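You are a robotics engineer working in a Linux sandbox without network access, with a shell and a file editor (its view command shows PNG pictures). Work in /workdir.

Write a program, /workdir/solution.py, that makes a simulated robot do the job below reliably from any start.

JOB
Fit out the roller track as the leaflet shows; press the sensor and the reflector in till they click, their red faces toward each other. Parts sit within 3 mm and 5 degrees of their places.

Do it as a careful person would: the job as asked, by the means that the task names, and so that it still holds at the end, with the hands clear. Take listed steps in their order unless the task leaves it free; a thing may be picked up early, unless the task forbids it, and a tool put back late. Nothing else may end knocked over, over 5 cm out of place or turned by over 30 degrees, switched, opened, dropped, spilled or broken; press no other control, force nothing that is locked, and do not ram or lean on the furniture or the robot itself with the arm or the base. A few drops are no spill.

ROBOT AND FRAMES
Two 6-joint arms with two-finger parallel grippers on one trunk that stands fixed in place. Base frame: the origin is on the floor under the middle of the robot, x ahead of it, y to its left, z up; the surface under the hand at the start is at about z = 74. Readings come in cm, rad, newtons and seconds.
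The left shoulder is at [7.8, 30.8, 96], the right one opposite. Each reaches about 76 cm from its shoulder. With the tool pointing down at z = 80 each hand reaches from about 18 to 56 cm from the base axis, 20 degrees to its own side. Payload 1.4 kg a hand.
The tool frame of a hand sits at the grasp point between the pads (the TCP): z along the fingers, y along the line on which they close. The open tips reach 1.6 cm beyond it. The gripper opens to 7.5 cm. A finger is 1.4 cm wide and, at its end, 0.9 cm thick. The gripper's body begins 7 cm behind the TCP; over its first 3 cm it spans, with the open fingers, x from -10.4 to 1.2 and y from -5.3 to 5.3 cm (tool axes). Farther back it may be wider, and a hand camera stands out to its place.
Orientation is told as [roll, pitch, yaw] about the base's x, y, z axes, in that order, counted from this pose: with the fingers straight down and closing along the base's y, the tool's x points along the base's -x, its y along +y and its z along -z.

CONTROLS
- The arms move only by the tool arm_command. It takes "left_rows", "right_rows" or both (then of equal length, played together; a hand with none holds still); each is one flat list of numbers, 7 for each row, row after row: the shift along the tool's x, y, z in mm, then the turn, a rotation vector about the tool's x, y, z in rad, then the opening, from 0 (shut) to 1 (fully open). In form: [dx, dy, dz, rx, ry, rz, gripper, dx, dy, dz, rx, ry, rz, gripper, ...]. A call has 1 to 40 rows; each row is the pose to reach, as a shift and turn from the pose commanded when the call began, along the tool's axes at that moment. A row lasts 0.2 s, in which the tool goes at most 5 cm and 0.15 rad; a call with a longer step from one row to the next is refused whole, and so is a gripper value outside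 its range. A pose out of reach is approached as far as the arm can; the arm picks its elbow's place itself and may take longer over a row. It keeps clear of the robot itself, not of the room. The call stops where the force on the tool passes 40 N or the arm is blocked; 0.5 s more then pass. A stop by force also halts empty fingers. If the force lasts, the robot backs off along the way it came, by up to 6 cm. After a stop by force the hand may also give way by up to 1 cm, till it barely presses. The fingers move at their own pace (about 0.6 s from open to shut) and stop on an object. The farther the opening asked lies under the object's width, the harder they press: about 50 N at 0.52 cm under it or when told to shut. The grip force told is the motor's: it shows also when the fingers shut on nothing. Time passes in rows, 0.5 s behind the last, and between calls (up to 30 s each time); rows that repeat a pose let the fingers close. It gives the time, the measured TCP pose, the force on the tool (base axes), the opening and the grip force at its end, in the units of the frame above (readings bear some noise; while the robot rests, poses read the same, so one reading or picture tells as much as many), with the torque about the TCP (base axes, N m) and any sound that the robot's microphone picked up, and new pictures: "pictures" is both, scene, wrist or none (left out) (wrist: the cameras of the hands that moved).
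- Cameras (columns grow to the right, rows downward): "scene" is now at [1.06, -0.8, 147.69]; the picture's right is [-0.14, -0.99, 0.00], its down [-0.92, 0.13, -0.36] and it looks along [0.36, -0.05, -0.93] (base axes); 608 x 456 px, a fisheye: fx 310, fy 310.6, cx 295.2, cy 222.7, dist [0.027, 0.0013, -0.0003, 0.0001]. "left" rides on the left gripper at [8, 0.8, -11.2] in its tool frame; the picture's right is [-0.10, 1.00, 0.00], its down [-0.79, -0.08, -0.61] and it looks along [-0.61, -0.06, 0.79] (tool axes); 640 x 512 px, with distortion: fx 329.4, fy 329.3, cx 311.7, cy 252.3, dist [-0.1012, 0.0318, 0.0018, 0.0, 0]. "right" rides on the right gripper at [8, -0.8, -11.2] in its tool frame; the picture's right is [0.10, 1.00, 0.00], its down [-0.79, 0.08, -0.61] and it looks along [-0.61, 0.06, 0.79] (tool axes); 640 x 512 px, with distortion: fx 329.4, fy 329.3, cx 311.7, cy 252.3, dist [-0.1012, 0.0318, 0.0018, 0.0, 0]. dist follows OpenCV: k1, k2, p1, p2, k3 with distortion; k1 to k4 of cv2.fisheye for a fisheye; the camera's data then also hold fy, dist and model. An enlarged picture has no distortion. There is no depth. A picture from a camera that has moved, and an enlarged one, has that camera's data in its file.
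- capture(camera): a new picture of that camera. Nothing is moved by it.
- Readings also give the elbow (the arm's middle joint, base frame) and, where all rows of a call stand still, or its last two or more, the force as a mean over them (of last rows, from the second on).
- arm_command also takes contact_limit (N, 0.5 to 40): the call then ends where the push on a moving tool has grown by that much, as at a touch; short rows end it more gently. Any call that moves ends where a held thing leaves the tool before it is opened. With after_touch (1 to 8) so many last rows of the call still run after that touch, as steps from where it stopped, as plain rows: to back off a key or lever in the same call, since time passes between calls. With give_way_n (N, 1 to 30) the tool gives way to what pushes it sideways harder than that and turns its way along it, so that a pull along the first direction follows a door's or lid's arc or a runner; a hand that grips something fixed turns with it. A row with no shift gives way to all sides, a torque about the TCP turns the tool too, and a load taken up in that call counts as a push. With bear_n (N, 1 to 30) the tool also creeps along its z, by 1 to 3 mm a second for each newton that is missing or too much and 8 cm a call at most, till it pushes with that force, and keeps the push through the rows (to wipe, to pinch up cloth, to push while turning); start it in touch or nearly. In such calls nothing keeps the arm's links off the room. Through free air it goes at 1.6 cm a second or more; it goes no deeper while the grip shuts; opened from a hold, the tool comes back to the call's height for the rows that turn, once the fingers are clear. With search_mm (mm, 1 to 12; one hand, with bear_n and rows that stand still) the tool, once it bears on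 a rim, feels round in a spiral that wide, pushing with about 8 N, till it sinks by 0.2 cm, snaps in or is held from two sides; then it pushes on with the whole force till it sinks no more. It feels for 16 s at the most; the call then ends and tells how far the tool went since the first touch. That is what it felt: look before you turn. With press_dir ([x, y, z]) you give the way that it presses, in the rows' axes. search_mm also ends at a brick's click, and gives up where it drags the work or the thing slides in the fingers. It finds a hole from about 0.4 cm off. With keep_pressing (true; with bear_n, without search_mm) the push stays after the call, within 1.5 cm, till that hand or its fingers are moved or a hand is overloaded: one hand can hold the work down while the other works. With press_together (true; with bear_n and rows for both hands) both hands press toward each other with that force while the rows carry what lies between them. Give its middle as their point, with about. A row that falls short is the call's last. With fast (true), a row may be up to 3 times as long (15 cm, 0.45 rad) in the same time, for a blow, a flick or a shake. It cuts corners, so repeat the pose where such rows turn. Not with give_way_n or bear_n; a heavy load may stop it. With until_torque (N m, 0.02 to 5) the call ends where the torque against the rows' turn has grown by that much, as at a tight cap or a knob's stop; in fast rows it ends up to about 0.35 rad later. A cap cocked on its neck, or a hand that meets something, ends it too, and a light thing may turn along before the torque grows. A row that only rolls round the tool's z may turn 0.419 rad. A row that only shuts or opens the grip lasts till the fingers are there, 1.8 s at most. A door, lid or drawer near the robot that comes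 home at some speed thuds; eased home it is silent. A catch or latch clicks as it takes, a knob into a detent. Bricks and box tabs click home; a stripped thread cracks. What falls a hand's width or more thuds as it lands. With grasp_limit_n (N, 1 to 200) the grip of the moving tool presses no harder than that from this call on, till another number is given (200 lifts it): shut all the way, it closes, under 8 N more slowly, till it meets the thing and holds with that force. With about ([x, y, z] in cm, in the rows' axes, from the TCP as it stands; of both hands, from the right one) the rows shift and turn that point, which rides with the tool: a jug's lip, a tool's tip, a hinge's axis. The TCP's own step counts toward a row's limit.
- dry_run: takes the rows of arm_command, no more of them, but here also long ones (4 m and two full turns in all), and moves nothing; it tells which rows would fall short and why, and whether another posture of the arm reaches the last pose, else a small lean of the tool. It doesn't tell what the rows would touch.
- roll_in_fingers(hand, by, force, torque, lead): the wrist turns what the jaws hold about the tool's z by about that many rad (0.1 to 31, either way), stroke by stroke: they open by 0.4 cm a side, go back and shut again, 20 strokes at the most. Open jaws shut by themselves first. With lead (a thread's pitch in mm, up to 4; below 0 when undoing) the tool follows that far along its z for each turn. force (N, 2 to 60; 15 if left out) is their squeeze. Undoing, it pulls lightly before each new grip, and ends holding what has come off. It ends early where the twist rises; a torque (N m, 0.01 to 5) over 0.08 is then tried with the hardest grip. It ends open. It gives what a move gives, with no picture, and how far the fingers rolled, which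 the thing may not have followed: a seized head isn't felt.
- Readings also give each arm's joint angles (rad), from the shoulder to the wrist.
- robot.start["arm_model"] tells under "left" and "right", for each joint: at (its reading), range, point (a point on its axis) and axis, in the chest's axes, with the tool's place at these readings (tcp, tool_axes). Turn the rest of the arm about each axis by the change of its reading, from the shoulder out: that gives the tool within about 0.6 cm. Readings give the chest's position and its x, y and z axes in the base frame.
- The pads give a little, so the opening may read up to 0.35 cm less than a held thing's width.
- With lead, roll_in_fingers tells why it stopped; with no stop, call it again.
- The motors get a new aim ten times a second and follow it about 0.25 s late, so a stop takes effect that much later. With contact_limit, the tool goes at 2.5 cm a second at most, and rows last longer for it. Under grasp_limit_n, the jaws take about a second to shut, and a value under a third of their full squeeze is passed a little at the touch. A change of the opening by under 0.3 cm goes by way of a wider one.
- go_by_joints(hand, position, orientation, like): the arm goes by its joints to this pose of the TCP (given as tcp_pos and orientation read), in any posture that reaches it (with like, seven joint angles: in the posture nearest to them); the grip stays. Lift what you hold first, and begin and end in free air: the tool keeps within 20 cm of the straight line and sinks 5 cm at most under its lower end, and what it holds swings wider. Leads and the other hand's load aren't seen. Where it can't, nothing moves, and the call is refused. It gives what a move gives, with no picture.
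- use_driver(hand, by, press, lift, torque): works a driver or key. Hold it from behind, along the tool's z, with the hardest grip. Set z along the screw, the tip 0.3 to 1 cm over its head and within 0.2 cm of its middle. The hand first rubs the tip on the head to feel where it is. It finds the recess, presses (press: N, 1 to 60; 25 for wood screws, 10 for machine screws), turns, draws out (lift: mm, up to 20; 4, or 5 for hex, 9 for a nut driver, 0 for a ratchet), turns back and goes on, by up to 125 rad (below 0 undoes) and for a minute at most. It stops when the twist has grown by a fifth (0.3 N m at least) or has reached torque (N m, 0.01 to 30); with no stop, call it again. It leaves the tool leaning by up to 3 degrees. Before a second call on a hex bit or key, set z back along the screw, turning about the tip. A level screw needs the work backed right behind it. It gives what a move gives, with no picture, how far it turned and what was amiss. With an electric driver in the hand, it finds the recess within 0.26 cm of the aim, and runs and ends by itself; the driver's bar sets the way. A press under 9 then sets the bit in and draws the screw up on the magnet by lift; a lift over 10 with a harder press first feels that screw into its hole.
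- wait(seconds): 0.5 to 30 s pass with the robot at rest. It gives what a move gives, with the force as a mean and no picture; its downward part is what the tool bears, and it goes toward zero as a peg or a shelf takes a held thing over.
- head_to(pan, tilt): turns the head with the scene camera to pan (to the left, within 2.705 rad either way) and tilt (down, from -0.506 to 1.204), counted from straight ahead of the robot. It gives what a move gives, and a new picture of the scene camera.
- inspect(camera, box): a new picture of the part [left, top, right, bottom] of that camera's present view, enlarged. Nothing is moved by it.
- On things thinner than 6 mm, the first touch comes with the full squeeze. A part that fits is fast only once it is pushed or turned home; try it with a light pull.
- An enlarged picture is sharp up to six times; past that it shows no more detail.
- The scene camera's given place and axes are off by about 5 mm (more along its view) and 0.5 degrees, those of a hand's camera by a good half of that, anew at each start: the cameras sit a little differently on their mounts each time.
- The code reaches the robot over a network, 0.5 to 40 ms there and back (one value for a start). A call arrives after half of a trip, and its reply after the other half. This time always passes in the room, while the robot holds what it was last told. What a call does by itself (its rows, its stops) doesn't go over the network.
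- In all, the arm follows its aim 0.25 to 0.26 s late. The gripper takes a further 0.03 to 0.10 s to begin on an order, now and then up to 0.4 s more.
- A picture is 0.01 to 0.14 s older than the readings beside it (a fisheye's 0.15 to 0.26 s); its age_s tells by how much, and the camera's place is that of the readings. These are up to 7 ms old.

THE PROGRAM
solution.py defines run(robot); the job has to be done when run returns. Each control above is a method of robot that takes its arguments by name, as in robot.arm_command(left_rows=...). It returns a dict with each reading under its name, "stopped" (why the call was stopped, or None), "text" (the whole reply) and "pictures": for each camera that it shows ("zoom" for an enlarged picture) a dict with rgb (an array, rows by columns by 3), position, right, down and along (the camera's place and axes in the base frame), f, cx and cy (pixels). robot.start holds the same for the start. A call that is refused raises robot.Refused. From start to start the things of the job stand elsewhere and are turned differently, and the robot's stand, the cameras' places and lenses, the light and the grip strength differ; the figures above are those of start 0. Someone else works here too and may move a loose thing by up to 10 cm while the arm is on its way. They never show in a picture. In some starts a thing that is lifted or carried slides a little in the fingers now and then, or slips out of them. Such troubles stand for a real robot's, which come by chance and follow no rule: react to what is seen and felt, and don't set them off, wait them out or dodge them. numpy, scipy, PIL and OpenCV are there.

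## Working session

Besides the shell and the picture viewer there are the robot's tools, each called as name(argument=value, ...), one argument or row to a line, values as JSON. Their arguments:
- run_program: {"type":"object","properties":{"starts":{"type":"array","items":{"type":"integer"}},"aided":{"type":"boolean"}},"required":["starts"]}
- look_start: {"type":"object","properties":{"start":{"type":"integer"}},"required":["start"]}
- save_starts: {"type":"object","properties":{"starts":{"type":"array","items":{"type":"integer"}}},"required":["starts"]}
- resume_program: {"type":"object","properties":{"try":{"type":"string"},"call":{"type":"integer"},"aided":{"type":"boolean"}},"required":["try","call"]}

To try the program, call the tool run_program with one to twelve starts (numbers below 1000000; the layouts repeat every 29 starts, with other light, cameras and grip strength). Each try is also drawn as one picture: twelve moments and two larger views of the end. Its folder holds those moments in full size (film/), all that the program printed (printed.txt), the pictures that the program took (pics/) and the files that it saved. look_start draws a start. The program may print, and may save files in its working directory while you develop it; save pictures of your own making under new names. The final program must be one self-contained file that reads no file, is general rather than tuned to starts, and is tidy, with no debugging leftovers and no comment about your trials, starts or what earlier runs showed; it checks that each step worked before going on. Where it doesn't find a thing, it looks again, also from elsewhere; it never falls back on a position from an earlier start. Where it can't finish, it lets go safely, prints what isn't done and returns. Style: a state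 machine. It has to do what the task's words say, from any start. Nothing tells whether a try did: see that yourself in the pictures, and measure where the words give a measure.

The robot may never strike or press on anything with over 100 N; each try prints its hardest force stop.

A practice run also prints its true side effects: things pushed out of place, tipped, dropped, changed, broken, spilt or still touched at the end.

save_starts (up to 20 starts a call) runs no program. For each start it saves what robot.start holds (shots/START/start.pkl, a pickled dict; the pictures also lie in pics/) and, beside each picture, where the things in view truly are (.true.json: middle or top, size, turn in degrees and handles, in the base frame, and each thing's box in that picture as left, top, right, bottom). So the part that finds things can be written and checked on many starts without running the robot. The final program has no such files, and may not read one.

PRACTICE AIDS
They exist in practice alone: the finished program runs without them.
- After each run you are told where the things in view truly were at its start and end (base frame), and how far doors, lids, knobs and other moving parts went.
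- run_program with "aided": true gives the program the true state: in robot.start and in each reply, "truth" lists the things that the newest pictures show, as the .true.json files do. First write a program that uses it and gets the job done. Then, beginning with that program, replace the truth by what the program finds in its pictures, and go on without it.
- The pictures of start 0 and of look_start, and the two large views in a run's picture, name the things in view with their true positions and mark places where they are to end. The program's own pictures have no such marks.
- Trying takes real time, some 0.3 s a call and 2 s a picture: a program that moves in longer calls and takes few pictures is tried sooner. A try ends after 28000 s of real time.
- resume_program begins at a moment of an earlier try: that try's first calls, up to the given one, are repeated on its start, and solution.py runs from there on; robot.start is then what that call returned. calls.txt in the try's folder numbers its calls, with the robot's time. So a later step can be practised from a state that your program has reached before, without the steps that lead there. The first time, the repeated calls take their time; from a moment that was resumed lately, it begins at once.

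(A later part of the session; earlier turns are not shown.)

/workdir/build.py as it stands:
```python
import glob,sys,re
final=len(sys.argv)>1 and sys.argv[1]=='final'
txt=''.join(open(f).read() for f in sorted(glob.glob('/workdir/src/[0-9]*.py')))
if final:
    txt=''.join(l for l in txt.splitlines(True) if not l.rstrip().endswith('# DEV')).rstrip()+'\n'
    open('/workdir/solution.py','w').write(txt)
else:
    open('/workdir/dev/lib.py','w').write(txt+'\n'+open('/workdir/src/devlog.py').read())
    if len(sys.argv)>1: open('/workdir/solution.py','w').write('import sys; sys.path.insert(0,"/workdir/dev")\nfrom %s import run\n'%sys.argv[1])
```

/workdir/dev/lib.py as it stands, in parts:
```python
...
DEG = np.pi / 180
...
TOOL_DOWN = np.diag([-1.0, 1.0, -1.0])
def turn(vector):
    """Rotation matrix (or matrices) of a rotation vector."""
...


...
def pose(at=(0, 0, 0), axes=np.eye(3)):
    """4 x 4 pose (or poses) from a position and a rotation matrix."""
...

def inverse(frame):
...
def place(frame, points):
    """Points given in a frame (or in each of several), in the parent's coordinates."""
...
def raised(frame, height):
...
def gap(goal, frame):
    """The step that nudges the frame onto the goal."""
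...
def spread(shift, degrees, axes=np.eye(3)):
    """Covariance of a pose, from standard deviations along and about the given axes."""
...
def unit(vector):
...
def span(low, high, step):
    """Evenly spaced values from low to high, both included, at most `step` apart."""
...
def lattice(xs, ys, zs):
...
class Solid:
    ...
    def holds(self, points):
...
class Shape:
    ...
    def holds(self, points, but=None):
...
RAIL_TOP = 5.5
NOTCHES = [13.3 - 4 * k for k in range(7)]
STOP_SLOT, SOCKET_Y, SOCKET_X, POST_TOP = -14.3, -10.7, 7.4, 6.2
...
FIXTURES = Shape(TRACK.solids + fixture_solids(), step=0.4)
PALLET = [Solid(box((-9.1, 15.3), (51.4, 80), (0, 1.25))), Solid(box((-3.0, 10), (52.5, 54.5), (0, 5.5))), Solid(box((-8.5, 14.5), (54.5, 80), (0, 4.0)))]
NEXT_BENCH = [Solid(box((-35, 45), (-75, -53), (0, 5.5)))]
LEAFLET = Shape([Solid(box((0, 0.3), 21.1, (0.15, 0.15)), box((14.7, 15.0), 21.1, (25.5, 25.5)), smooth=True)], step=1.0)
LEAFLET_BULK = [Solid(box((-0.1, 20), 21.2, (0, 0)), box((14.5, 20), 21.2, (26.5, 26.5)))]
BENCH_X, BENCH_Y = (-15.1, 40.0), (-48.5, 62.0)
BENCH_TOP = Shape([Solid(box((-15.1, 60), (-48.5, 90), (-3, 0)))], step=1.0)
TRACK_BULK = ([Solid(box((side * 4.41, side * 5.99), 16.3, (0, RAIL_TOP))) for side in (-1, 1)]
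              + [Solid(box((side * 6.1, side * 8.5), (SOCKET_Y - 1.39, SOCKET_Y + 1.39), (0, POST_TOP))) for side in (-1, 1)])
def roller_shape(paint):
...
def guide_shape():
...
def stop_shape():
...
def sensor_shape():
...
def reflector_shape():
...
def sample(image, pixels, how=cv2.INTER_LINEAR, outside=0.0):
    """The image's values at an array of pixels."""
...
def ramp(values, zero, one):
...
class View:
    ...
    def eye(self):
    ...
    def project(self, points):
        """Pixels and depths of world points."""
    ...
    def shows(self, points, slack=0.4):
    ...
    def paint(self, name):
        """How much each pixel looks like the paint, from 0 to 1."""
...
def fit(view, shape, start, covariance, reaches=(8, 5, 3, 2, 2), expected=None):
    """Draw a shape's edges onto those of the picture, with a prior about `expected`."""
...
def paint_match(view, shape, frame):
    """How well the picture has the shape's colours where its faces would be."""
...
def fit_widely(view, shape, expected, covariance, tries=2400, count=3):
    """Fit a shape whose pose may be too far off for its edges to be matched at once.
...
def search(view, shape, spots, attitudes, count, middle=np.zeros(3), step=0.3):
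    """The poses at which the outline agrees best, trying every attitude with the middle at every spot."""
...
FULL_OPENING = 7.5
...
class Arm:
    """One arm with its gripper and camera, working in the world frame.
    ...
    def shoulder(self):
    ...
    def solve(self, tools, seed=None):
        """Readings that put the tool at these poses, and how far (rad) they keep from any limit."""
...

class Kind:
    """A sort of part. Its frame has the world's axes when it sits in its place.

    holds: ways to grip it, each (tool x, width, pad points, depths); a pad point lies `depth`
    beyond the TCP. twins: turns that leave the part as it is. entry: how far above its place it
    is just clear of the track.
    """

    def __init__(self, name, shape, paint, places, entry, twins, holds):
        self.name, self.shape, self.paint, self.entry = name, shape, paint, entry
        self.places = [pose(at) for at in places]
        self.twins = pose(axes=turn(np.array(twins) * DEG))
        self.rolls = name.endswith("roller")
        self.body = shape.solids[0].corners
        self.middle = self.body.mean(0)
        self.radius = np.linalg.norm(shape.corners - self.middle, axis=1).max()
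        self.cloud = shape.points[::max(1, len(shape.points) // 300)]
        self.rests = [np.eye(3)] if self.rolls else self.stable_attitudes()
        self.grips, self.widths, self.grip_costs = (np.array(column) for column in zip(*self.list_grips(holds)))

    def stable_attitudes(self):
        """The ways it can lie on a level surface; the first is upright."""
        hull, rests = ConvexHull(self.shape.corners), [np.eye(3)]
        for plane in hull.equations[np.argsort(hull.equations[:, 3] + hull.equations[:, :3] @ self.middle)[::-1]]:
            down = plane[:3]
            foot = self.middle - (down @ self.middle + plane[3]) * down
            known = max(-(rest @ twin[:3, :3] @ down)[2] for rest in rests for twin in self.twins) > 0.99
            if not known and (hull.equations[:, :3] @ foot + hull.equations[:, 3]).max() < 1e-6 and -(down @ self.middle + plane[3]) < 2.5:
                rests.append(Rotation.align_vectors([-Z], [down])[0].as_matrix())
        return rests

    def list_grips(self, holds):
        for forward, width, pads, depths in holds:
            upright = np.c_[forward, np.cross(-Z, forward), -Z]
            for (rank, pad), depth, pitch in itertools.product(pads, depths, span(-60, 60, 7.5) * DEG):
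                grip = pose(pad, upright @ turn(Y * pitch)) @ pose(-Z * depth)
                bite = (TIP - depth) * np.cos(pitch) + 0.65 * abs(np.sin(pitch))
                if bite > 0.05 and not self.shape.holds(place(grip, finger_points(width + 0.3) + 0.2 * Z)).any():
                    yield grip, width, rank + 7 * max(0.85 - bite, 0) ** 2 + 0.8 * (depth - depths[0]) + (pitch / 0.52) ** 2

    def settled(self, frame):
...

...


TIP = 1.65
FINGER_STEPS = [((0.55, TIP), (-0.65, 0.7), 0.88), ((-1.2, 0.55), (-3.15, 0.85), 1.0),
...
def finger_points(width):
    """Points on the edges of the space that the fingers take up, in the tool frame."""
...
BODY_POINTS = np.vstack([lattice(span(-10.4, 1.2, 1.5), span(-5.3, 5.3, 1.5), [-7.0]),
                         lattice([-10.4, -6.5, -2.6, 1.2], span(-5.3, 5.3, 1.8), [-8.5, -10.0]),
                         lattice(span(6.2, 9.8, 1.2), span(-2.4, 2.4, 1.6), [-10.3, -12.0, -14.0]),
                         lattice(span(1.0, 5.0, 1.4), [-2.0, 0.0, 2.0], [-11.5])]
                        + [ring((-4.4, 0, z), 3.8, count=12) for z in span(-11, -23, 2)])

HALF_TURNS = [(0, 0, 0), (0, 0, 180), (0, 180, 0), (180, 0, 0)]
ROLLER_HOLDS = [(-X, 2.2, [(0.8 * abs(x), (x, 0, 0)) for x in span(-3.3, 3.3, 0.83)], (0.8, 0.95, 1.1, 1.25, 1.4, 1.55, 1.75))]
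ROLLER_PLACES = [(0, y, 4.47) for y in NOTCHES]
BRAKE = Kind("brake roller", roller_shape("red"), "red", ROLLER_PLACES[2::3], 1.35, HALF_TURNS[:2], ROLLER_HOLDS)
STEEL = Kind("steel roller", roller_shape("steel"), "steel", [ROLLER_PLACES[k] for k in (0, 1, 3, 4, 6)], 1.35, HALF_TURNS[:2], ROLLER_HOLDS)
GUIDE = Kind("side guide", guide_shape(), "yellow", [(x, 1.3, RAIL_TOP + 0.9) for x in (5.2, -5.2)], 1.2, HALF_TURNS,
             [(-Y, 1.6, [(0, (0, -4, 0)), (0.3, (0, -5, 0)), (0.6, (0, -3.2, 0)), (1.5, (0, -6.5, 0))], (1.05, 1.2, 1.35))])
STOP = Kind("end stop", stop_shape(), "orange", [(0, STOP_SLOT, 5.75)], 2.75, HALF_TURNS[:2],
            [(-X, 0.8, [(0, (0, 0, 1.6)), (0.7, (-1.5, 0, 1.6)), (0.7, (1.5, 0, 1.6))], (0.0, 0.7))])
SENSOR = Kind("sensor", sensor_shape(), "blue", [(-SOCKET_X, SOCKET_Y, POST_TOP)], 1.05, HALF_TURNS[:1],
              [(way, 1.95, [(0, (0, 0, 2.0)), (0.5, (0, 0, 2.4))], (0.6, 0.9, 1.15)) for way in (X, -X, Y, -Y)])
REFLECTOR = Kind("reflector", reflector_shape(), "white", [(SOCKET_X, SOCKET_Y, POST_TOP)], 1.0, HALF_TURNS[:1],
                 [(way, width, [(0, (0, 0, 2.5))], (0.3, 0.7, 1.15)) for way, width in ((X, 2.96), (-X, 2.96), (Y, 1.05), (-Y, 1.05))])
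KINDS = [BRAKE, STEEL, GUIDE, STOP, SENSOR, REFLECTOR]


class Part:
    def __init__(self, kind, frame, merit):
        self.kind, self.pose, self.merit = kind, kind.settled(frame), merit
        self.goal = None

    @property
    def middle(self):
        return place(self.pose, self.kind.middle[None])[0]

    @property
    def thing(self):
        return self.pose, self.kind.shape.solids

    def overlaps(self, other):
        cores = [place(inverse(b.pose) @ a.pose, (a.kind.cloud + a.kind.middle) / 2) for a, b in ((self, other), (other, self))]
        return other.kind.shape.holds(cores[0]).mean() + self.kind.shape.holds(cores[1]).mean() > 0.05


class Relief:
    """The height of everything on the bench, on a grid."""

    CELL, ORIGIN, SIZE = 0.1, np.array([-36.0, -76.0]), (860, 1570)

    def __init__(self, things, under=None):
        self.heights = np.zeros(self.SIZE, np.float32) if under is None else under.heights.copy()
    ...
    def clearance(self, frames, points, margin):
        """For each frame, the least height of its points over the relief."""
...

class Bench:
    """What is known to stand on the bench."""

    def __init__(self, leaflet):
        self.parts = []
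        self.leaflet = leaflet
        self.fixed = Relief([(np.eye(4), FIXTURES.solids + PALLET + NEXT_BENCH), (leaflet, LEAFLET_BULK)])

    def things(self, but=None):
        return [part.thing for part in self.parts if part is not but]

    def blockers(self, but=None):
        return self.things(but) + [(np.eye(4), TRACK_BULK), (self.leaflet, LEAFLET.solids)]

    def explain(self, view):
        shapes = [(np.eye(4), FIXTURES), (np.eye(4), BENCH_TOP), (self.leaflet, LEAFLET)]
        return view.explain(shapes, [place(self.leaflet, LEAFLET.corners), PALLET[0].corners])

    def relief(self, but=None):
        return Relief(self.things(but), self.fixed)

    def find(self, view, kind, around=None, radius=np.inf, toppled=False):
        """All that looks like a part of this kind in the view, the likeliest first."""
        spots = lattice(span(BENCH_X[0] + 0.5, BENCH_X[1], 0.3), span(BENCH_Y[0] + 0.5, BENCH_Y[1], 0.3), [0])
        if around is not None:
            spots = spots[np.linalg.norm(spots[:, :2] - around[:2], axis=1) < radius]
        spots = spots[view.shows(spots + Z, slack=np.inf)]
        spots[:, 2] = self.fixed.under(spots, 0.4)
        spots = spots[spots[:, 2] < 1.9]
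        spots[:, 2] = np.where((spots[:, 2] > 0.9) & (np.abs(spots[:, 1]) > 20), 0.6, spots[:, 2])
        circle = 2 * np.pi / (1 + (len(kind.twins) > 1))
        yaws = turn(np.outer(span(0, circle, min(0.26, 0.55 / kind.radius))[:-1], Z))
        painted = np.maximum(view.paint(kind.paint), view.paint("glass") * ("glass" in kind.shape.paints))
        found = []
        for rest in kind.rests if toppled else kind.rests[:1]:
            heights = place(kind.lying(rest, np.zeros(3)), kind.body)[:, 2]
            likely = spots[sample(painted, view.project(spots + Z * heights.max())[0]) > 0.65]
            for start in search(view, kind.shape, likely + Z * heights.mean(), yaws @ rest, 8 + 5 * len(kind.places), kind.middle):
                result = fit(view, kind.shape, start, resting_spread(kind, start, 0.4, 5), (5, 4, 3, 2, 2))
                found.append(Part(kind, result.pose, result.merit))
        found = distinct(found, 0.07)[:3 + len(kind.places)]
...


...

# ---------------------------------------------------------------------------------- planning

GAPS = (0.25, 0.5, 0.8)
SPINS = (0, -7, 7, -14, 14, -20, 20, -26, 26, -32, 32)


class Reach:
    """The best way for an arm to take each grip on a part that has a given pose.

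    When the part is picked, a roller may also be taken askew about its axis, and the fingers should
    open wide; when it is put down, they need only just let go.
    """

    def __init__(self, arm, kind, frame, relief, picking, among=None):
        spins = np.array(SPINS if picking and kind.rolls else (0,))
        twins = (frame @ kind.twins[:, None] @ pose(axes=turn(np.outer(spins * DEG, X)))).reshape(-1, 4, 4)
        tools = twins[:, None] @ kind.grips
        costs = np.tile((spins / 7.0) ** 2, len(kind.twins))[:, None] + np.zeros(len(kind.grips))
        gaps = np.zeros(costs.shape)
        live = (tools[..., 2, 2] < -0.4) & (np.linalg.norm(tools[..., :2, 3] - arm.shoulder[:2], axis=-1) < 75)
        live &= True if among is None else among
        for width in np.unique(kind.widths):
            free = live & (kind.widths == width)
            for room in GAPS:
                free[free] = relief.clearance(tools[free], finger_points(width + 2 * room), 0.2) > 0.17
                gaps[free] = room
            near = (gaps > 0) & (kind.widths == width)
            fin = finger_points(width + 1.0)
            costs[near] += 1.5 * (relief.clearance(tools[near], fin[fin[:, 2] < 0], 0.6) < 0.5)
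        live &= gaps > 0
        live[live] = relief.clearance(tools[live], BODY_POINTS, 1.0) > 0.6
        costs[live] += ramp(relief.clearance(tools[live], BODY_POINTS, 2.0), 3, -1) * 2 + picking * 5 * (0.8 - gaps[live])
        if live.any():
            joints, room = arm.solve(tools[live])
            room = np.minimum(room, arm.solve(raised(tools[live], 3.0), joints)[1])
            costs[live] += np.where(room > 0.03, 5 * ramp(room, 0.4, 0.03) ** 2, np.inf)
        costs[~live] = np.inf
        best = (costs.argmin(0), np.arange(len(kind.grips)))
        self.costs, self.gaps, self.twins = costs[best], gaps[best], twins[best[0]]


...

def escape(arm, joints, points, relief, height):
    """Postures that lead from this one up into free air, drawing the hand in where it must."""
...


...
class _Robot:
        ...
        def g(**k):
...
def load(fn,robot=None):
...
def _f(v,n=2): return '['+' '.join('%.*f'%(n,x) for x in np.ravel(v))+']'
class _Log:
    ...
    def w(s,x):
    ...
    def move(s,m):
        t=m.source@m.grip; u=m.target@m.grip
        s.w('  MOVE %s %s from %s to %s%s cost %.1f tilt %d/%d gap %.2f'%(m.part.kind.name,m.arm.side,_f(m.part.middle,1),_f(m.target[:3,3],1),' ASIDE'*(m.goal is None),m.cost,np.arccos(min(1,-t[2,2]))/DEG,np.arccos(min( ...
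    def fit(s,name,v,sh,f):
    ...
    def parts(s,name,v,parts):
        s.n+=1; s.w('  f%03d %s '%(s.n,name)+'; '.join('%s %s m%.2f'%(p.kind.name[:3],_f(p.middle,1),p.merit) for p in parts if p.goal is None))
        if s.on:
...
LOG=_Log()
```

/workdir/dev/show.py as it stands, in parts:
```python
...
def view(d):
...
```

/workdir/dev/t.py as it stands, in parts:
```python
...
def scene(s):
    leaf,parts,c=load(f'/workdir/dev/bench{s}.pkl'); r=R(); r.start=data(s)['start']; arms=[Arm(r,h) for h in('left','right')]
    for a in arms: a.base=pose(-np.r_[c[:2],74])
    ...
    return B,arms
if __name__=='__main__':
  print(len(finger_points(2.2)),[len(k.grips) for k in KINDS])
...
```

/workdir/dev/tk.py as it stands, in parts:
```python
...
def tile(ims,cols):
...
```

```bash
cd /workdir && cp -r src /tmp/src_ctx3 && python - <<'E'
p='src/50_bench.py'; s=open(p).read()
a=s.index('class Kind:'); b=s.index('TIP = 1.65')
s=s[:a]+'''class Kind:
    """A sort of part. Its frame has the world's axes when it sits in its place.

    entry: how far above its place it is just clear of the track. twins: turns that leave the part
    as it is. holds: ways to grip it, each (tool x, width, pad points with their costs, depths);
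    a pad point lies `depth` beyond the TCP.
    """

    def __init__(self, name, shape, paint, places, entry, twins, holds):
        self.name, self.shape, self.paint, self.entry = name, shape, paint, entry
        self.places = [pose(at) for at in places]
        self.twins = pose(axes=turn(np.array(twins) * DEG))
        self.rolls, self.clicks = name.endswith("roller"), name in ("sensor", "reflector")
        self.body = shape.solids[0].corners
        self.middle = self.body.mean(0)
        self.radius = np.linalg.norm(shape.corners - self.middle, axis=1).max()
        self.cloud = shape.points[::max(1, len(shape.points) // 300)]
        self.rests = [np.eye(3)] if self.rolls else self.stable_attitudes()
        self.grips, self.widths, grip_costs = (np.array(column) for column in zip(*self.list_grips(holds)))
        # A pick is a turn of the part's frame and a grip. A roller may be taken from any side.
        spins = np.array([0, -7, 7, -14, 14, -20, 20, -26, 26, -32, 32] if self.rolls else [0])
        self.turns = (self.twins[:, None] @ pose(axes=turn(np.outer(spins * DEG, X)))).reshape(-1, 4, 4)
        self.pick_costs = np.add.outer(np.tile((spins / 8) ** 2, len(twins)), grip_costs)
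        self.picks = np.transpose(np.unravel_index(np.argsort(self.pick_costs, axis=None), self.pick_costs.shape))

    def stable_attitudes(self):
        """The ways it can lie on a level surface; the first is upright."""
        hull, rests = ConvexHull(self.shape.corners), [np.eye(3)]
        for plane in hull.equations[np.argsort(hull.equations[:, 3] + hull.equations[:, :3] @ self.middle)[::-1]]:
            down, height = plane[:3], -(plane[:3] @ self.middle + plane[3])
            known = max(-(rest @ twin[:3, :3] @ down)[2] for rest in rests for twin in self.twins) > 0.99
            if not known and height < 2.5 and (hull.equations @ np.r_[self.middle + height * down, 1]).max() < 1e-6:
                rests.append(Rotation.align_vectors([-Z], [down])[0].as_matrix())
        return rests

    def list_grips(self, holds):
        for forward, width, pads, depths in holds:
            upright = np.c_[forward, np.cross(-Z, forward), -Z]
            for (rank, pad), depth, pitch in itertools.product(pads, depths, span(-60, 60, 7.5) * DEG):
                grip = pose(pad, upright @ turn(Y * pitch)) @ pose(-Z * depth)
                bite = (TIP - depth) * np.cos(pitch) + 0.65 * abs(np.sin(pitch))
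                if bite > 0.05 and not self.shape.holds(place(grip, finger_points(width + 0.3) + 0.2 * Z)).any():
                    yield grip, width, rank + 7 * max(0.85 - bite, 0) ** 2 + 0.8 * (depth - depths[0]) + (pitch / 0.52) ** 2

    def settled(self, frame):
        """The twin of a pose that has the part's z uppermost."""
        if self.rolls:
            side = unit(np.cross(Z, frame[:3, 0]))
            return pose(frame[:3, 3], np.c_[frame[:3, 0], side, np.cross(frame[:3, 0], side)])
        return max(frame @ self.twins, key=lambda twin: round(twin[2, 2], 3))

    def offset(self, frame, goal):
        """How far the farthest corner of the part is from where it would be at the goal."""
        misses = place(self.settled(frame) @ self.twins, self.body) - place(goal, self.body)
        return np.linalg.norm(misses, axis=-1).max(1).min()

    def lying(self, attitude, spots):
        """Poses with this attitude and the part's middle over spots on its support."""
        lift = -place(pose(axes=attitude), self.shape.corners)[:, 2].min()
        return pose(spots + Z * lift - attitude @ self.middle * (1, 1, 0), attitude)


'''+s[b:]
a=s.index('HALF_TURNS = '); b=s.index('class Relief:')
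s=s[:a]+'''HALF_TURNS = [(0, 0, 0), (0, 0, 180), (0, 180, 0), (180, 0, 0)]
ROLLER_HOLDS = [(-X, 2.2, [(0.8 * abs(x), (x, 0, 0)) for x in span(-3.3, 3.3, 0.83)], (0.8, 0.95, 1.1, 1.25, 1.4, 1.55, 1.75))]
ROLLER_PLACES = [(0, y, 4.47) for y in NOTCHES]
BRAKE = Kind("brake roller", roller_shape("red"), "red", [ROLLER_PLACES[k] for k in (5, 2)], 1.35, HALF_TURNS[:2], ROLLER_HOLDS)
STEEL = Kind("steel roller", roller_shape("steel"), "steel", [ROLLER_PLACES[k] for k in (6, 4, 3, 1, 0)], 1.35, HALF_TURNS[:2], ROLLER_HOLDS)
GUIDE = Kind("side guide", guide_shape(), "yellow", [(x, 1.3, RAIL_TOP + 0.9) for x in (5.2, -5.2)], 1.2, HALF_TURNS,
             [(-Y, 1.6, [(0, (0, -3.2, 0)), (0.2, (0, -4.2, 0)), (0.8, (0, -5.4, 0)), (2.5, (0, -7, 0)), (3, (0, -1, 0))], (1.05, 1.2, 1.35, 1.6))])
STOP = Kind("end stop", stop_shape(), "orange", [(0, STOP_SLOT, 5.75)], 2.75, HALF_TURNS[:2],
            [(-X, 0.8, [(0.5 * abs(x), (x, 0, 1.6)) for x in (0, -1.5, 1.5, -3, 3)], (0.0, 0.7, 1.3))])
SENSOR = Kind("sensor", sensor_shape(), "blue", [(-SOCKET_X, SOCKET_Y, POST_TOP)], 1.05, HALF_TURNS[:1],
              [(way, 1.95, [(2.5 * abs(x) + 2 * (z - 2) ** 2, x * way + z * Z) for x in (0, -0.55, 0.55) for z in (2.0, 2.4, 2.8)], (0.6, 0.9, 1.2, 1.5))
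               for way in (X, -X, Y, -Y)])
REFLECTOR = Kind("reflector", reflector_shape(), "white", [(SOCKET_X, SOCKET_Y, POST_TOP)], 1.0, HALF_TURNS[:1],
                 [(way, width, [(2 * abs(x) + 2 * (z - 2.5) ** 2, x * way + z * Z) for x in shifts for z in (2.5, 3.2)], (0.3, 0.7, 1.15, 1.5, 1.8))
                  for way, width, shifts in ((X, 2.96, [0]), (-X, 2.96, [0]), (Y, 1.05, [0, -0.9, 0.9]), (-Y, 1.05, [0, -0.9, 0.9]))])
KINDS = [BRAKE, STEEL, GUIDE, STOP, SENSOR, REFLECTOR]


class Part:
    """A part on the bench. `seat` is its place in the track, once it sits there."""

    def __init__(self, kind, frame, merit):
        self.kind, self.pose, self.merit, self.seat = kind, kind.settled(frame), merit, None
        self.face_known = kind is not REFLECTOR

    @property
    def middle(self):
        return place(self.pose, self.kind.middle[None])[0]

    @property
    def thing(self):
        return self.pose, self.kind.shape.solids

    @property
    def in_track(self):
        x, y, _ = place(self.pose, self.kind.cloud).T
        return bool(((np.abs(x) < 5.3) & (np.abs(y) < 15.3)).any())

    def overlaps(self, other):
        cores = [place(inverse(b.pose) @ a.pose, (a.kind.cloud + a.kind.middle) / 2) for a, b in ((self, other), (other, self))]
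        return other.kind.shape.holds(cores[0]).mean() + self.kind.shape.holds(cores[1]).mean() > 0.05

    def tell_face(self, view):
        """The reflector's front and back have one outline; see which of them is red."""
        both = self.pose @ pose(axes=turn([0 * Z, np.pi * Z]))
        scores = [paint_match(view, self.kind.shape, frame) for frame in both]
        if not self.face_known and abs(scores[0] - scores[1]) > 0.14:
            self.pose, self.face_known = both[np.argmax(scores)], True


'''+s[b:]
a=s.index('class Bench:')
s=s[:a]+'''class Bench:
    """What is known to stand on the bench."""

    def __init__(self, leaflet):
        self.parts = []
        self.leaflet = leaflet
        self.fixed = Relief([(np.eye(4), FIXTURES.solids + PALLET + NEXT_BENCH), (leaflet, LEAFLET_BULK)])

    def loose(self, kind=None):
        return [part for part in self.parts if part.seat is None and kind in (None, part.kind)]

    def open_places(self, kind):
        return [goal for goal in kind.places if not any(goal is part.seat for part in self.parts)]

    def missing(self, kind):
        return len(kind.places) - sum(part.kind is kind for part in self.parts)

    def things(self, *but):
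        return [part.thing for part in self.parts if part not in but]

    def blockers(self, *but):
        return self.things(*but) + [(np.eye(4), TRACK_BULK), (self.leaflet, LEAFLET.solids)]

    def relief(self, *but):
        return Relief(self.things(*but), self.fixed)

    def explain(self, view):
        shapes = [(np.eye(4), FIXTURES), (np.eye(4), BENCH_TOP), (self.leaflet, LEAFLET)]
        return view.explain(shapes, [place(self.leaflet, LEAFLET.corners), PALLET[0].corners])

    def supports(self, view, fallen):
        """The spots in view on which a part may lie. One that has fallen may also lie on the rollers."""
        spots = lattice(span(BENCH_X[0] + 0.5, BENCH_X[1], 0.3), span(BENCH_Y[0] + 0.5, BENCH_Y[1], 0.3), [0])
        spots = spots[view.shows(spots + Z, slack=np.inf)]
        heights = self.fixed.under(spots, 0.4)
        spots[:, 2] = np.where((heights > 0.9) & (np.abs(spots[:, 1]) > 20) & (spots[:, 1] < 50), 0.6, heights)
        if not fallen:
            return spots[heights < 1.9]
        on_top = spots[(np.abs(spots[:, 0]) < 6) & (np.abs(spots[:, 1]) < 16)] * (1, 1, 0) + Z * (RAIL_TOP - 0.3)
        return np.vstack([spots[heights < 1.9], on_top])

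    def find(self, view, kind, fallen=False):
        """All that looks like a part of this kind in the view, the likeliest first."""
        circle = 2 * np.pi / (1 + (len(kind.twins) > 1 and not (fallen and kind is STOP)))
        yaws = turn(np.outer(span(0, circle, min(0.26, 0.55 / kind.radius))[:-1], Z))
        painted = np.maximum(view.paint(kind.paint), view.paint("glass") * kind.clicks)
        spots, found = self.supports(view, fallen), []
        for rest in kind.rests if fallen else kind.rests[:1]:
            heights = place(kind.lying(rest, np.zeros(3)), kind.body)[:, 2]
            likely = spots[sample(painted, view.project(spots + Z * heights.max())[0]) > 0.65]
            for start in search(view, kind.shape, likely + Z * heights.mean(), yaws @ rest, 8 + 5 * len(kind.places), kind.middle):
                result = fit(view, kind.shape, start, resting_spread(kind, start, 0.4, 5, fallen), (5, 4, 3, 2, 2))
                found.append(Part(kind, result.pose, result.merit))
        found = distinct(found, 0.07)[:3 + len(kind.places)]
        for part in found:
            result = fit_widely(view, kind.shape, part.pose, resting_spread(kind, part.pose, 0.3, 4, fallen), tries=800)
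            part.pose, part.merit = kind.settled(result.pose), result.merit
            part.tell_face(view)
            self.rest(part, view.eye)
        return distinct(found, 0.1)

    def rest(self, part, eye):
        """If the part seems sunk into its support, draw it toward the eye that saw it."""
        points = place(part.pose, part.kind.shape.corners)
        depths = self.fixed.under(points) - points[:, 2]
        sight = eye - part.middle
        part.pose = pose(sight / sight[2] * depths[depths < 0.35].max(initial=0)) @ part.pose


def distinct(parts, least):
    """The parts with some merit, the likeliest first, without those that overlap a likelier one."""
    kept = []
    for part in sorted(parts, key=lambda part: -part.merit * min(part.kind.radius, 5) ** 0.3):
        if part.merit > least and not any(part.overlaps(other) for other in kept):
            kept.append(part)
    return kept


def resting_spread(kind, frame, shift, degrees, askew=False):
    """The doubt about a part that rests on something, given the doubt about its place and heading."""
    slope, height = (8, 0.5) if askew else (4, 0.3) if kind.rolls else (1.5, 0.15)
    if kind.rolls:
        return spread([shift, shift, height], [1, slope, degrees], kind.settled(frame)[:3, :3])
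    return spread([shift, shift, height], [slope, slope, degrees])


'''
open(p,'w').write(s)

p='src/60_plan.py'; s=open(p).read()
b=s.index('def escape(')
s='''# ---------------------------------------------------------------------------------- planning

# How far each finger stands off a part, the margins asked beside and under it, and the cost.
ROOMS = ((0.12, 0.1, 0.0, 9.0), (0.25, 0.2, 0.17, 3.0), (0.5, 0.2, 0.17, 1.5), (0.8, 0.2, 0.17, 0.3), (1.3, 0.2, 0.17, 0.0))
DETOUR = 4.0


def posture_costs(arm, tools, relief):
    """What it costs to have the hand's body at each pose; infinite where it cannot be."""
    costs = np.full(len(tools), np.inf)
    live = (tools[:, 2, 2] < -0.4) & (np.linalg.norm(tools[:, :2, 3] - arm.shoulder[:2], axis=1) < 75)
    live[live] = relief.clearance(tools[live], BODY_POINTS, 0.5) > 0.3
    if live.any():
        joints, room = arm.solve(tools[live])
        room = np.minimum(room, arm.solve(raised(tools[live], 2.0), joints)[1])
        crowding = sum(ramp(relief.clearance(tools[live], BODY_POINTS, margin), margin + 0.5, 0) for margin in (1.0, 2.0))
        costs[live] = np.where(room > 0.02, 5 * ramp(room, 0.4, 0.03) ** 2 + 1.5 * crowding, np.inf)
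    return costs


def grip_costs(arm, tools, widths, relief, weight):
    """What it costs to have the fingers round a part at each pose, and how far they may stand off."""
    costs, gaps = np.full(len(tools), np.inf), np.zeros(len(tools))
    for width in np.unique(widths):
        free = widths == width
        for room, beside, under, cost in ROOMS:
            free[free] = relief.clearance(tools[free], finger_points(width + 2 * room), beside) > under
            costs[free], gaps[free] = weight * cost, room
        free, fins = (widths == width) & (gaps > 0), finger_points(width + 1.0)
        costs[free] += 1.5 * (relief.clearance(tools[free], fins[fins[:, 2] < 0], 0.5) < 0.4)
    costs[gaps > 0] += posture_costs(arm, tools[gaps > 0], relief)
    return costs, gaps


class Move:
    """One arm takes a part from `source` to `target`; these are poses of the part.

    `grip` is the tool's pose in the part's frame, `seat` the place in the track, if it goes to one.
    """

    def __init__(self, arm, part, cost, grip, source, gap, target, release_gap, goal):
        self.arm, self.part, self.cost = arm, part, cost
        self.grip, self.width = part.kind.grips[grip], part.kind.widths[grip]
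        self.source, self.gap, self.target, self.release_gap = source, gap, target, release_gap
        self.seat = goal if any(goal is seat for seat in part.kind.places) else None

    @property
    def way(self):
        """The direction from which the hand comes."""
        return self.source[:3, 2] if self.part.kind.rolls else Z

    def over_source(self, height):
        return pose(self.way * height) @ self.source @ self.grip


def cheapest(moves):
    return min((move for move in moves if move), key=lambda move: move.cost, default=None)


class Planner:
    """Decides which part goes where next, by which arm and in which grip."""

    def __init__(self, bench, arms):
        self.bench, self.arms, self.failed = bench, arms, []

    def move(self, arm, part, start, goals, relief, bound=np.inf):
        """The arm's easiest move of a part to one of the goals (pairs of cost and pose), if under the bound."""
        kind, best = part.kind, None
        ends = (np.array([frame for _, frame in goals])[:, None] @ kind.twins).reshape(-1, 4, 4)
        extras = np.repeat([cost for cost, _ in goals], len(kind.twins))
        weight = 1.0 if kind.clicks and not any(goals[0][1] is seat for seat in kind.places) else 0.4
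        for batch in np.split(kind.picks, [n for n in (200, 600, 1600, 4000, 9000) if n < len(kind.picks)]):
            turns, grips = batch.T
            if kind.pick_costs[turns[0], grips[0]] + extras.min() >= bound:
                break
            sources = start @ kind.turns[turns]
            tools = sources @ kind.grips[grips]
            costs, gaps = grip_costs(arm, tools, kind.widths[grips], relief, 1.0)
            costs += kind.pick_costs[turns, grips]
            for tool in self.failed:
                costs += 4 * (np.linalg.norm(gap(tool, tools) * (1, 1, 1, 6, 6, 6), axis=1) < 1.5)
            order = np.argsort(costs)[:np.sum(costs + extras.min() < bound)]
            order = order[np.sort(np.unique(grips[order], return_index=True)[1])][:max(16, 600 // len(ends))]
            if len(order):
                tools = (ends[:, None] @ kind.grips[grips[order]]).reshape(-1, 4, 4)
                put_costs, put_gaps = grip_costs(arm, tools, np.tile(kind.widths[grips[order]], len(ends)), relief, weight)
                totals = put_costs + np.add.outer(extras, costs[order]).ravel()
                if totals.min() < bound:
                    end, pick = divmod(totals.argmin(), len(order))
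                    bound, pick = totals.min(), order[pick]
                    best = Move(arm, part, bound, grips[pick], sources[pick], gaps[pick], ends[end],
                                put_gaps[totals.argmin()], goals[end // len(kind.twins)][1])
        return best

    def direct(self, parts, places, *ignored):
        """The easiest move of one of the parts to one of the places, the first place preferred."""
        goals, reliefs = list(enumerate(places)), [self.bench.relief(part, *ignored) for part in parts]
        for bound in (8.0, np.inf):
            best = None
            for (part, relief), arm in itertools.product(zip(parts, reliefs), self.arms):
                best = self.move(arm, part, part.pose, goals, relief, best.cost if best else bound) or best
            if best:
                return best
        return None

    def relay(self, parts, places):
        """A seated roller is moved on, to leave its place to one that cannot be brought so far."""
        seated = [other for other in self.bench.parts if other.kind is parts[0].kind and other.seat is not None]
        for move in sorted(filter(None, (self.direct([other], places) for other in seated)), key=lambda move: move.cost):
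            if onward := self.direct(parts, [move.part.seat], move.part):
                move.cost += onward.cost + DETOUR / 2
                return move
        return None

    def grippers(self, part, *ignored):
        """The arms that can grip a part."""
        relief = self.bench.relief(part, *ignored)
        return [arm for arm in self.arms if self.move(arm, part, part.pose, [(0, raised(part.pose, 0.0))], relief)]

    def free_spots(self, part, arm, relief):
        """Costs and poses for putting the part down on open, level bench beside the track."""
        kind, ranked = part.kind, []
        spots = lattice(span(BENCH_X[0] + 7, 26, 1.0), span(BENCH_Y[0] + 7, 50, 1.0), [0])
        spots = spots[(np.abs(spots[:, 0]) > 10) | (np.abs(spots[:, 1]) > 19.5)]
        spots[:, 2] = self.bench.fixed.under(spots)
        spots = spots[spots[:, 2] < 0.7]
        lying = max(kind.rests, key=lambda rest: rest[2] @ part.pose[2, :3])
        for rest, yaw in itertools.product([lying] + [kind.rests[0]] * (lying is not kind.rests[0]), span(0, 330, 30) * DEG):
            if yaw < np.pi or len(kind.twins) == 1:
                frames = kind.lying(turn(Z * yaw) @ rest, spots)
                points = place(frames, kind.cloud[::4])
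                level = (np.abs(relief.under(points) - spots[:, 2:]).max(1) < 0.05) & (points[..., 0].min(1) > BENCH_X[0] + 2)
                crowding = np.array([relief.under(points, margin).max(1) - spots[:, 2] for margin in (0.6, 1.5, 3.0)])
                cost = (2 * ramp(crowding[1:], 0, 2.5).sum(0) + spots[:, 2] + np.linalg.norm(spots - part.middle, axis=1) / 30
                        + ((np.linalg.norm(spots[:, :2] - arm.shoulder[:2], axis=1) - 40) / 16) ** 2 + kind.rolls * abs(np.sin(yaw)))
                cost[~level | (crowding[0] > 0.05)] = np.inf
                for rank in range(4):
                    if np.isfinite(cost.min()):
                        best = cost.argmin()
                        ranked.append((cost[best] + rank, cost[best], frames[best]))
                        cost[np.linalg.norm(spots - spots[best], axis=1) < 8] = np.inf
        return [entry[1:] for entry in sorted(ranked, key=lambda entry: entry[0])[:24]]

    def aside(self, part):
        """A move to a spot on the bench from which the part can be taken on to its place."""
        kind, relief, moves = part.kind, self.bench.relief(part), []
        later = Relief([(seat, other.shape.solids) for other in KINDS[2:KINDS.index(kind)] for seat in other.places], relief)
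        places = [(0, seat) for seat in self.bench.open_places(kind) or kind.places]
        for arm in self.grippers(part):
            goals = []
            for cost, frame in self.free_spots(part, arm, relief):
                onward = cheapest(self.move(other, part, frame, places, later, 9.0) for other in self.arms)
                goals.append((cost + DETOUR + (onward.cost if onward else 15), frame))
            moves.append(goals and self.move(arm, part, part.pose, goals, relief))
        return cheapest(moves)

    def unblock(self, part):
        """A move that takes away what keeps the fingers from a part."""
        others = [other for other in self.bench.parts if other is not part and not (other.kind.clicks and other.seat is not None)]
        for other in sorted(others, key=lambda other: np.linalg.norm(other.middle - part.middle) - other.kind.radius)[:3]:
            if self.grippers(part, other) and (move := self.aside(other)):
                return move
        return None

    def next_move(self, kind):
        """The next move toward seating the parts of this kind. The track is cleared first."""
        places = self.bench.open_places(kind)
        inside = sorted((part for part in self.bench.loose() if part.in_track), key=lambda part: part.kind is kind)
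        parts = inside or self.bench.loose(kind)
        if len(inside) > 1 or parts[0].kind is not kind:
            move = next(filter(None, map(self.aside, inside)), None)
        else:
            move = self.direct(parts, places)
            if not move or move.cost > 9:
                move = cheapest([move, kind.rolls and self.relay(parts, places)] + [self.aside(part) for part in ([move.part] if move else parts)])
        return move or next(filter(None, map(self.unblock, parts)), None)

    def viewpoint(self, point, facing=None):
        """An arm and a pose from which its camera sees a point, from above or along a line."""
        relief, options = self.bench.relief(), []
        for arm in self.arms:
            heading = turn(Z * np.arctan2(*(point - arm.shoulder)[1::-1]))
            axes = [heading @ turn(-Y * lean) @ turn(Z * yaw) @ TOOL_DOWN for lean in span(-10, 40, 10) * DEG for yaw in span(-105, 105, 15) * DEG]
            tools = np.vstack([pose(point, axes) @ pose((ahead, 0, -12)) for ahead in (-2, 3, 8)])
            sights = unit((tools @ arm.mount)[:, :3, 3] - point)
            costs = posture_costs(arm, tools, relief) - 12 * (sights[:, 2] if facing is None else np.abs(sights @ facing))
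            costs[relief.clearance(tools, finger_points(FULL_OPENING), 2.0) < 2.5] = np.inf
            options.append((costs.min(), arm, tools[costs.argmin()]))
        cost, arm, tool = min(options, key=lambda option: option[0])
        return (arm, tool) if np.isfinite(cost) else (None, None)


'''+s[b:]
open(p,'w').write(s)
p='src/devlog.py'; s=open(p).read()
s=s.replace("m.goal is None","m.seat is None").replace("if p.goal is None","if p.seat is None")
s=s.replace("""        s.w('  MOVE %s %s from %s to %s%s cost %.1f tilt %d/%d gap %.2f'%(m.part.kind.name,m.arm.side,_f(m.part.middle,1),_f(m.target[:3,3],1),' ASIDE'*(m.seat is None),m.cost,np.arccos(min(1,-t[2,2]))/DEG,np.arccos(min(1,-u[2,2]))/DEG,m.gap))""",
"""        g=m.grip; d=(m.part.kind.middle[2]-g[2,3])/g[2,2]
        s.w('  MOVE %s %s from %s to %s%s cost %.1f tilt %d/%d spin %d pad %s depth %.2f gap %.2f/%.2f'%(m.part.kind.name,m.arm.side,_f(m.part.middle,1),_f(m.target[:3,3],1),' ASIDE'*(m.seat is None),m.cost,np.arccos(min(1,-t[2,2]))/DEG,np.arccos(min(1,-u[2,2]))/DEG,np.arcsin(m.source[2,1])/DEG,_f((g[:3,3]+d*g[:3,2])[:2],1),d,m.gap,m.release_gap))""")
open(p,'w').write(s)
E
python build.py
cat > dev/plan_test.py <<'E'
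from tk import *
import lib
class R: pass
def scene(s):
    leaf,parts,c=load(f'/workdir/dev/bench{s}.pkl'); r=R(); r.start=data(s)['start']; arms=[Arm(r,h) for h in('left','right')]
    for a in arms: a.base=pose(-np.r_[c[:2],74])
    B=Bench(leaf); B.parts=[Part(p.kind,p.pose,p.merit) for p in parts if p.merit>.29]
    for p in B.parts: B.rest(p,np.r_[1-c[0],-c[1],73])
    return B,arms
if __name__=='__main__':
  for s in map(int,sys.argv[1:]):
    B,arms=scene(s); P=Planner(B,arms); t0=time.time(); L=[]; LOG.w=L.append
    for k in KINDS:
        for tries in range(12):
            if not B.open_places(k) or not B.loose(k): break
            m=P.next_move(k)
            if m is None: L.append('  FAIL %s %s'%(k.name,B.loose(k)[0].middle)); B.parts.remove(B.loose(k)[0]); continue
            if m.cost>6.5 or m.seat is None or m.part.seat is not None: LOG.move(m)
            m.part.pose=m.part.kind.settled(m.target); m.part.seat=m.seat
    print(s,'%.0fs'%(time.time()-t0)); print('\n'.join(L).replace('  MOVE',''),flush=True)
E
timeout 560 python dev/plan_test.py 0 1 2 3 4 5 6 7 > dev/a.txt 2>&1 & timeout 560 python dev/plan_test.py 8 9 10 11 12 13 14 > dev/b.txt 2>&1; wait; cat dev/a.txt dev/b.txt
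```

```text
0 147s
 steel roller left from [1.6 7.1 1.9] to [-4.2 36.1 1.7] ASIDE cost 15.1 tilt 10/7 spin 6 pad [2.5 0.0] depth 1.25 gap 0.50/1.30
1 210s
 steel roller left from [0.4 -1.5 2.0] to [-4.2 29.1 1.7] ASIDE cost 12.2 tilt 20/22 spin 0 pad [-0.8 0.0] depth 1.10 gap 0.50/1.30
 reflector right from [-1.0 -14.7 3.7] to [-2.3 -20.6 1.0] ASIDE cost 5.8 tilt 8/7 spin 0 pad [0.0 -0.1] depth 0.90 gap 1.30/1.30
 steel roller left from [25.0 36.3 1.1] to [0.0 9.3 4.5] cost 7.4 tilt 44/45 spin 0 pad [0.0 0.0] depth 1.40 gap 1.30/0.50
8 176s
 brake roller left from [-1.6 -0.6 1.9] to [0.0 5.3 4.5] cost 9.8 tilt 30/29 spin -6 pad [-0.8 0.0] depth 1.40 gap 0.25/1.30
9 69s
 sensor right from [2.7 -15.1 3.5] to [2.6 -21.6 1.0] ASIDE cost 12.3 tilt 29/29 spin 0 pad [0.0 0.1] depth 2.37 gap 0.50/1.30
 steel roller left from [22.7 24.1 1.1] to [0.0 13.3 4.5] cost 12.1 tilt 19/15 spin -13 pad [-1.6 0.0] depth 1.55 gap 0.80/0.50
10 290s
 brake roller left from [10.5 4.3 1.1] to [0.0 -6.7 4.5] cost 19.8 tilt 30/29 spin 0 pad [-1.6 0.0] depth 1.75 gap 0.12/1.30
 steel roller left from [18.4 44.1 1.1] to [0.0 13.3 4.5] cost 9.8 tilt 14/0 spin -13 pad [-0.8 0.0] depth 1.40 gap 0.80/0.50
 steel roller right from [0.0 -2.7 4.5] to [0.0 -10.7 4.5] cost 19.4 tilt 7/7 spin 0 pad [0.0 0.0] depth 0.95 gap 0.50/0.50
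 steel roller left from [22.4 31.4 1.2] to [0.0 -2.7 4.5] cost 15.1 tilt 25/15 spin 19 pad [0.0 0.0] depth 1.75 gap 0.50/0.50
```

```bash
cd /workdir && timeout 400 python -m cProfile -s tottime dev/plan_test.py 9 2>&1 | head -32 | cut -c1-170
```

```text
9 71s
 sensor right from [2.7 -15.1 3.5] to [2.6 -21.6 1.0] ASIDE cost 12.3 tilt 29/29 spin 0 pad [0.0 0.1] depth 2.37 gap 0.50/1.30
 steel roller left from [22.7 24.1 1.1] to [0.0 13.3 4.5] cost 12.1 tilt 19/15 spin -13 pad [-1.6 0.0] depth 1.55 gap 0.80/0.50
         10013582 function calls (9994717 primitive calls) in 75.127 seconds

   Ordered by: internal time

   ncalls  tottime  percall  cumtime  percall filename:lineno(function)
    22058   10.815    0.000   20.726    0.001 lib.py:663(solve_forward)
    13825    8.843    0.001    8.906    0.001 lib.py:45(place)
     5159    6.698    0.001   21.935    0.004 lib.py:1078(under)
      168    6.623    0.039    6.623    0.039 {dilate}
   114148    3.965    0.000    3.965    0.000 {method 'astype' of 'numpy.ndarray' objects}
    22056    3.687    0.000    7.548    0.000 lib.py:29(turn_vector)
      940    3.299    0.004   36.853    0.039 lib.py:678(backward)
     5159    2.482    0.000    2.517    0.000 _arraypad_impl.py:85(_pad_simple)
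   139867    2.477    0.000    2.477    0.000 lib.py:24(turn)
   246202    2.471    0.000    2.471    0.000 {method 'reduce' of 'numpy.ufunc' objects}
    21988    2.215    0.000    2.668    0.000 _linalg.py:382(solve)
     5159    1.482    0.000    1.482    0.000 {remap}
   146957    1.449    0.000    2.716    0.000 lib.py:33(pose)
    22062    1.103    0.000    1.957    0.000 numeric.py:2373(isclose)
    22056    1.076    0.000    8.682    0.000 lib.py:63(gap)
    22132    0.934    0.000    2.413    0.000 numeric.py:1556(cross)
    46810    0.922    0.000    1.000    0.000 shape_base.py:380(stack)
    22062    0.916    0.000    1.092    0.000 _linalg.py:2380(det)
    63585    0.875    0.000    1.829    0.000 lib.py:108(holds)
       36    0.734    0.020    1.184    0.033 lib.py:1063(__init__)
   133006    0.688    0.000    0.688    0.000 {method 'outer' of 'numpy.ufunc' objects}
     5049    0.656    0.000   30.851    0.006 lib.py:1085(clearance)
    36708    0.613    0.000    0.832    0.000 _stride_tricks_impl.py:340(_broadcast_to)
   133541    0.489    0.000    0.726    0.000 numeric.py:1420(normalize_axis_tuple)
```

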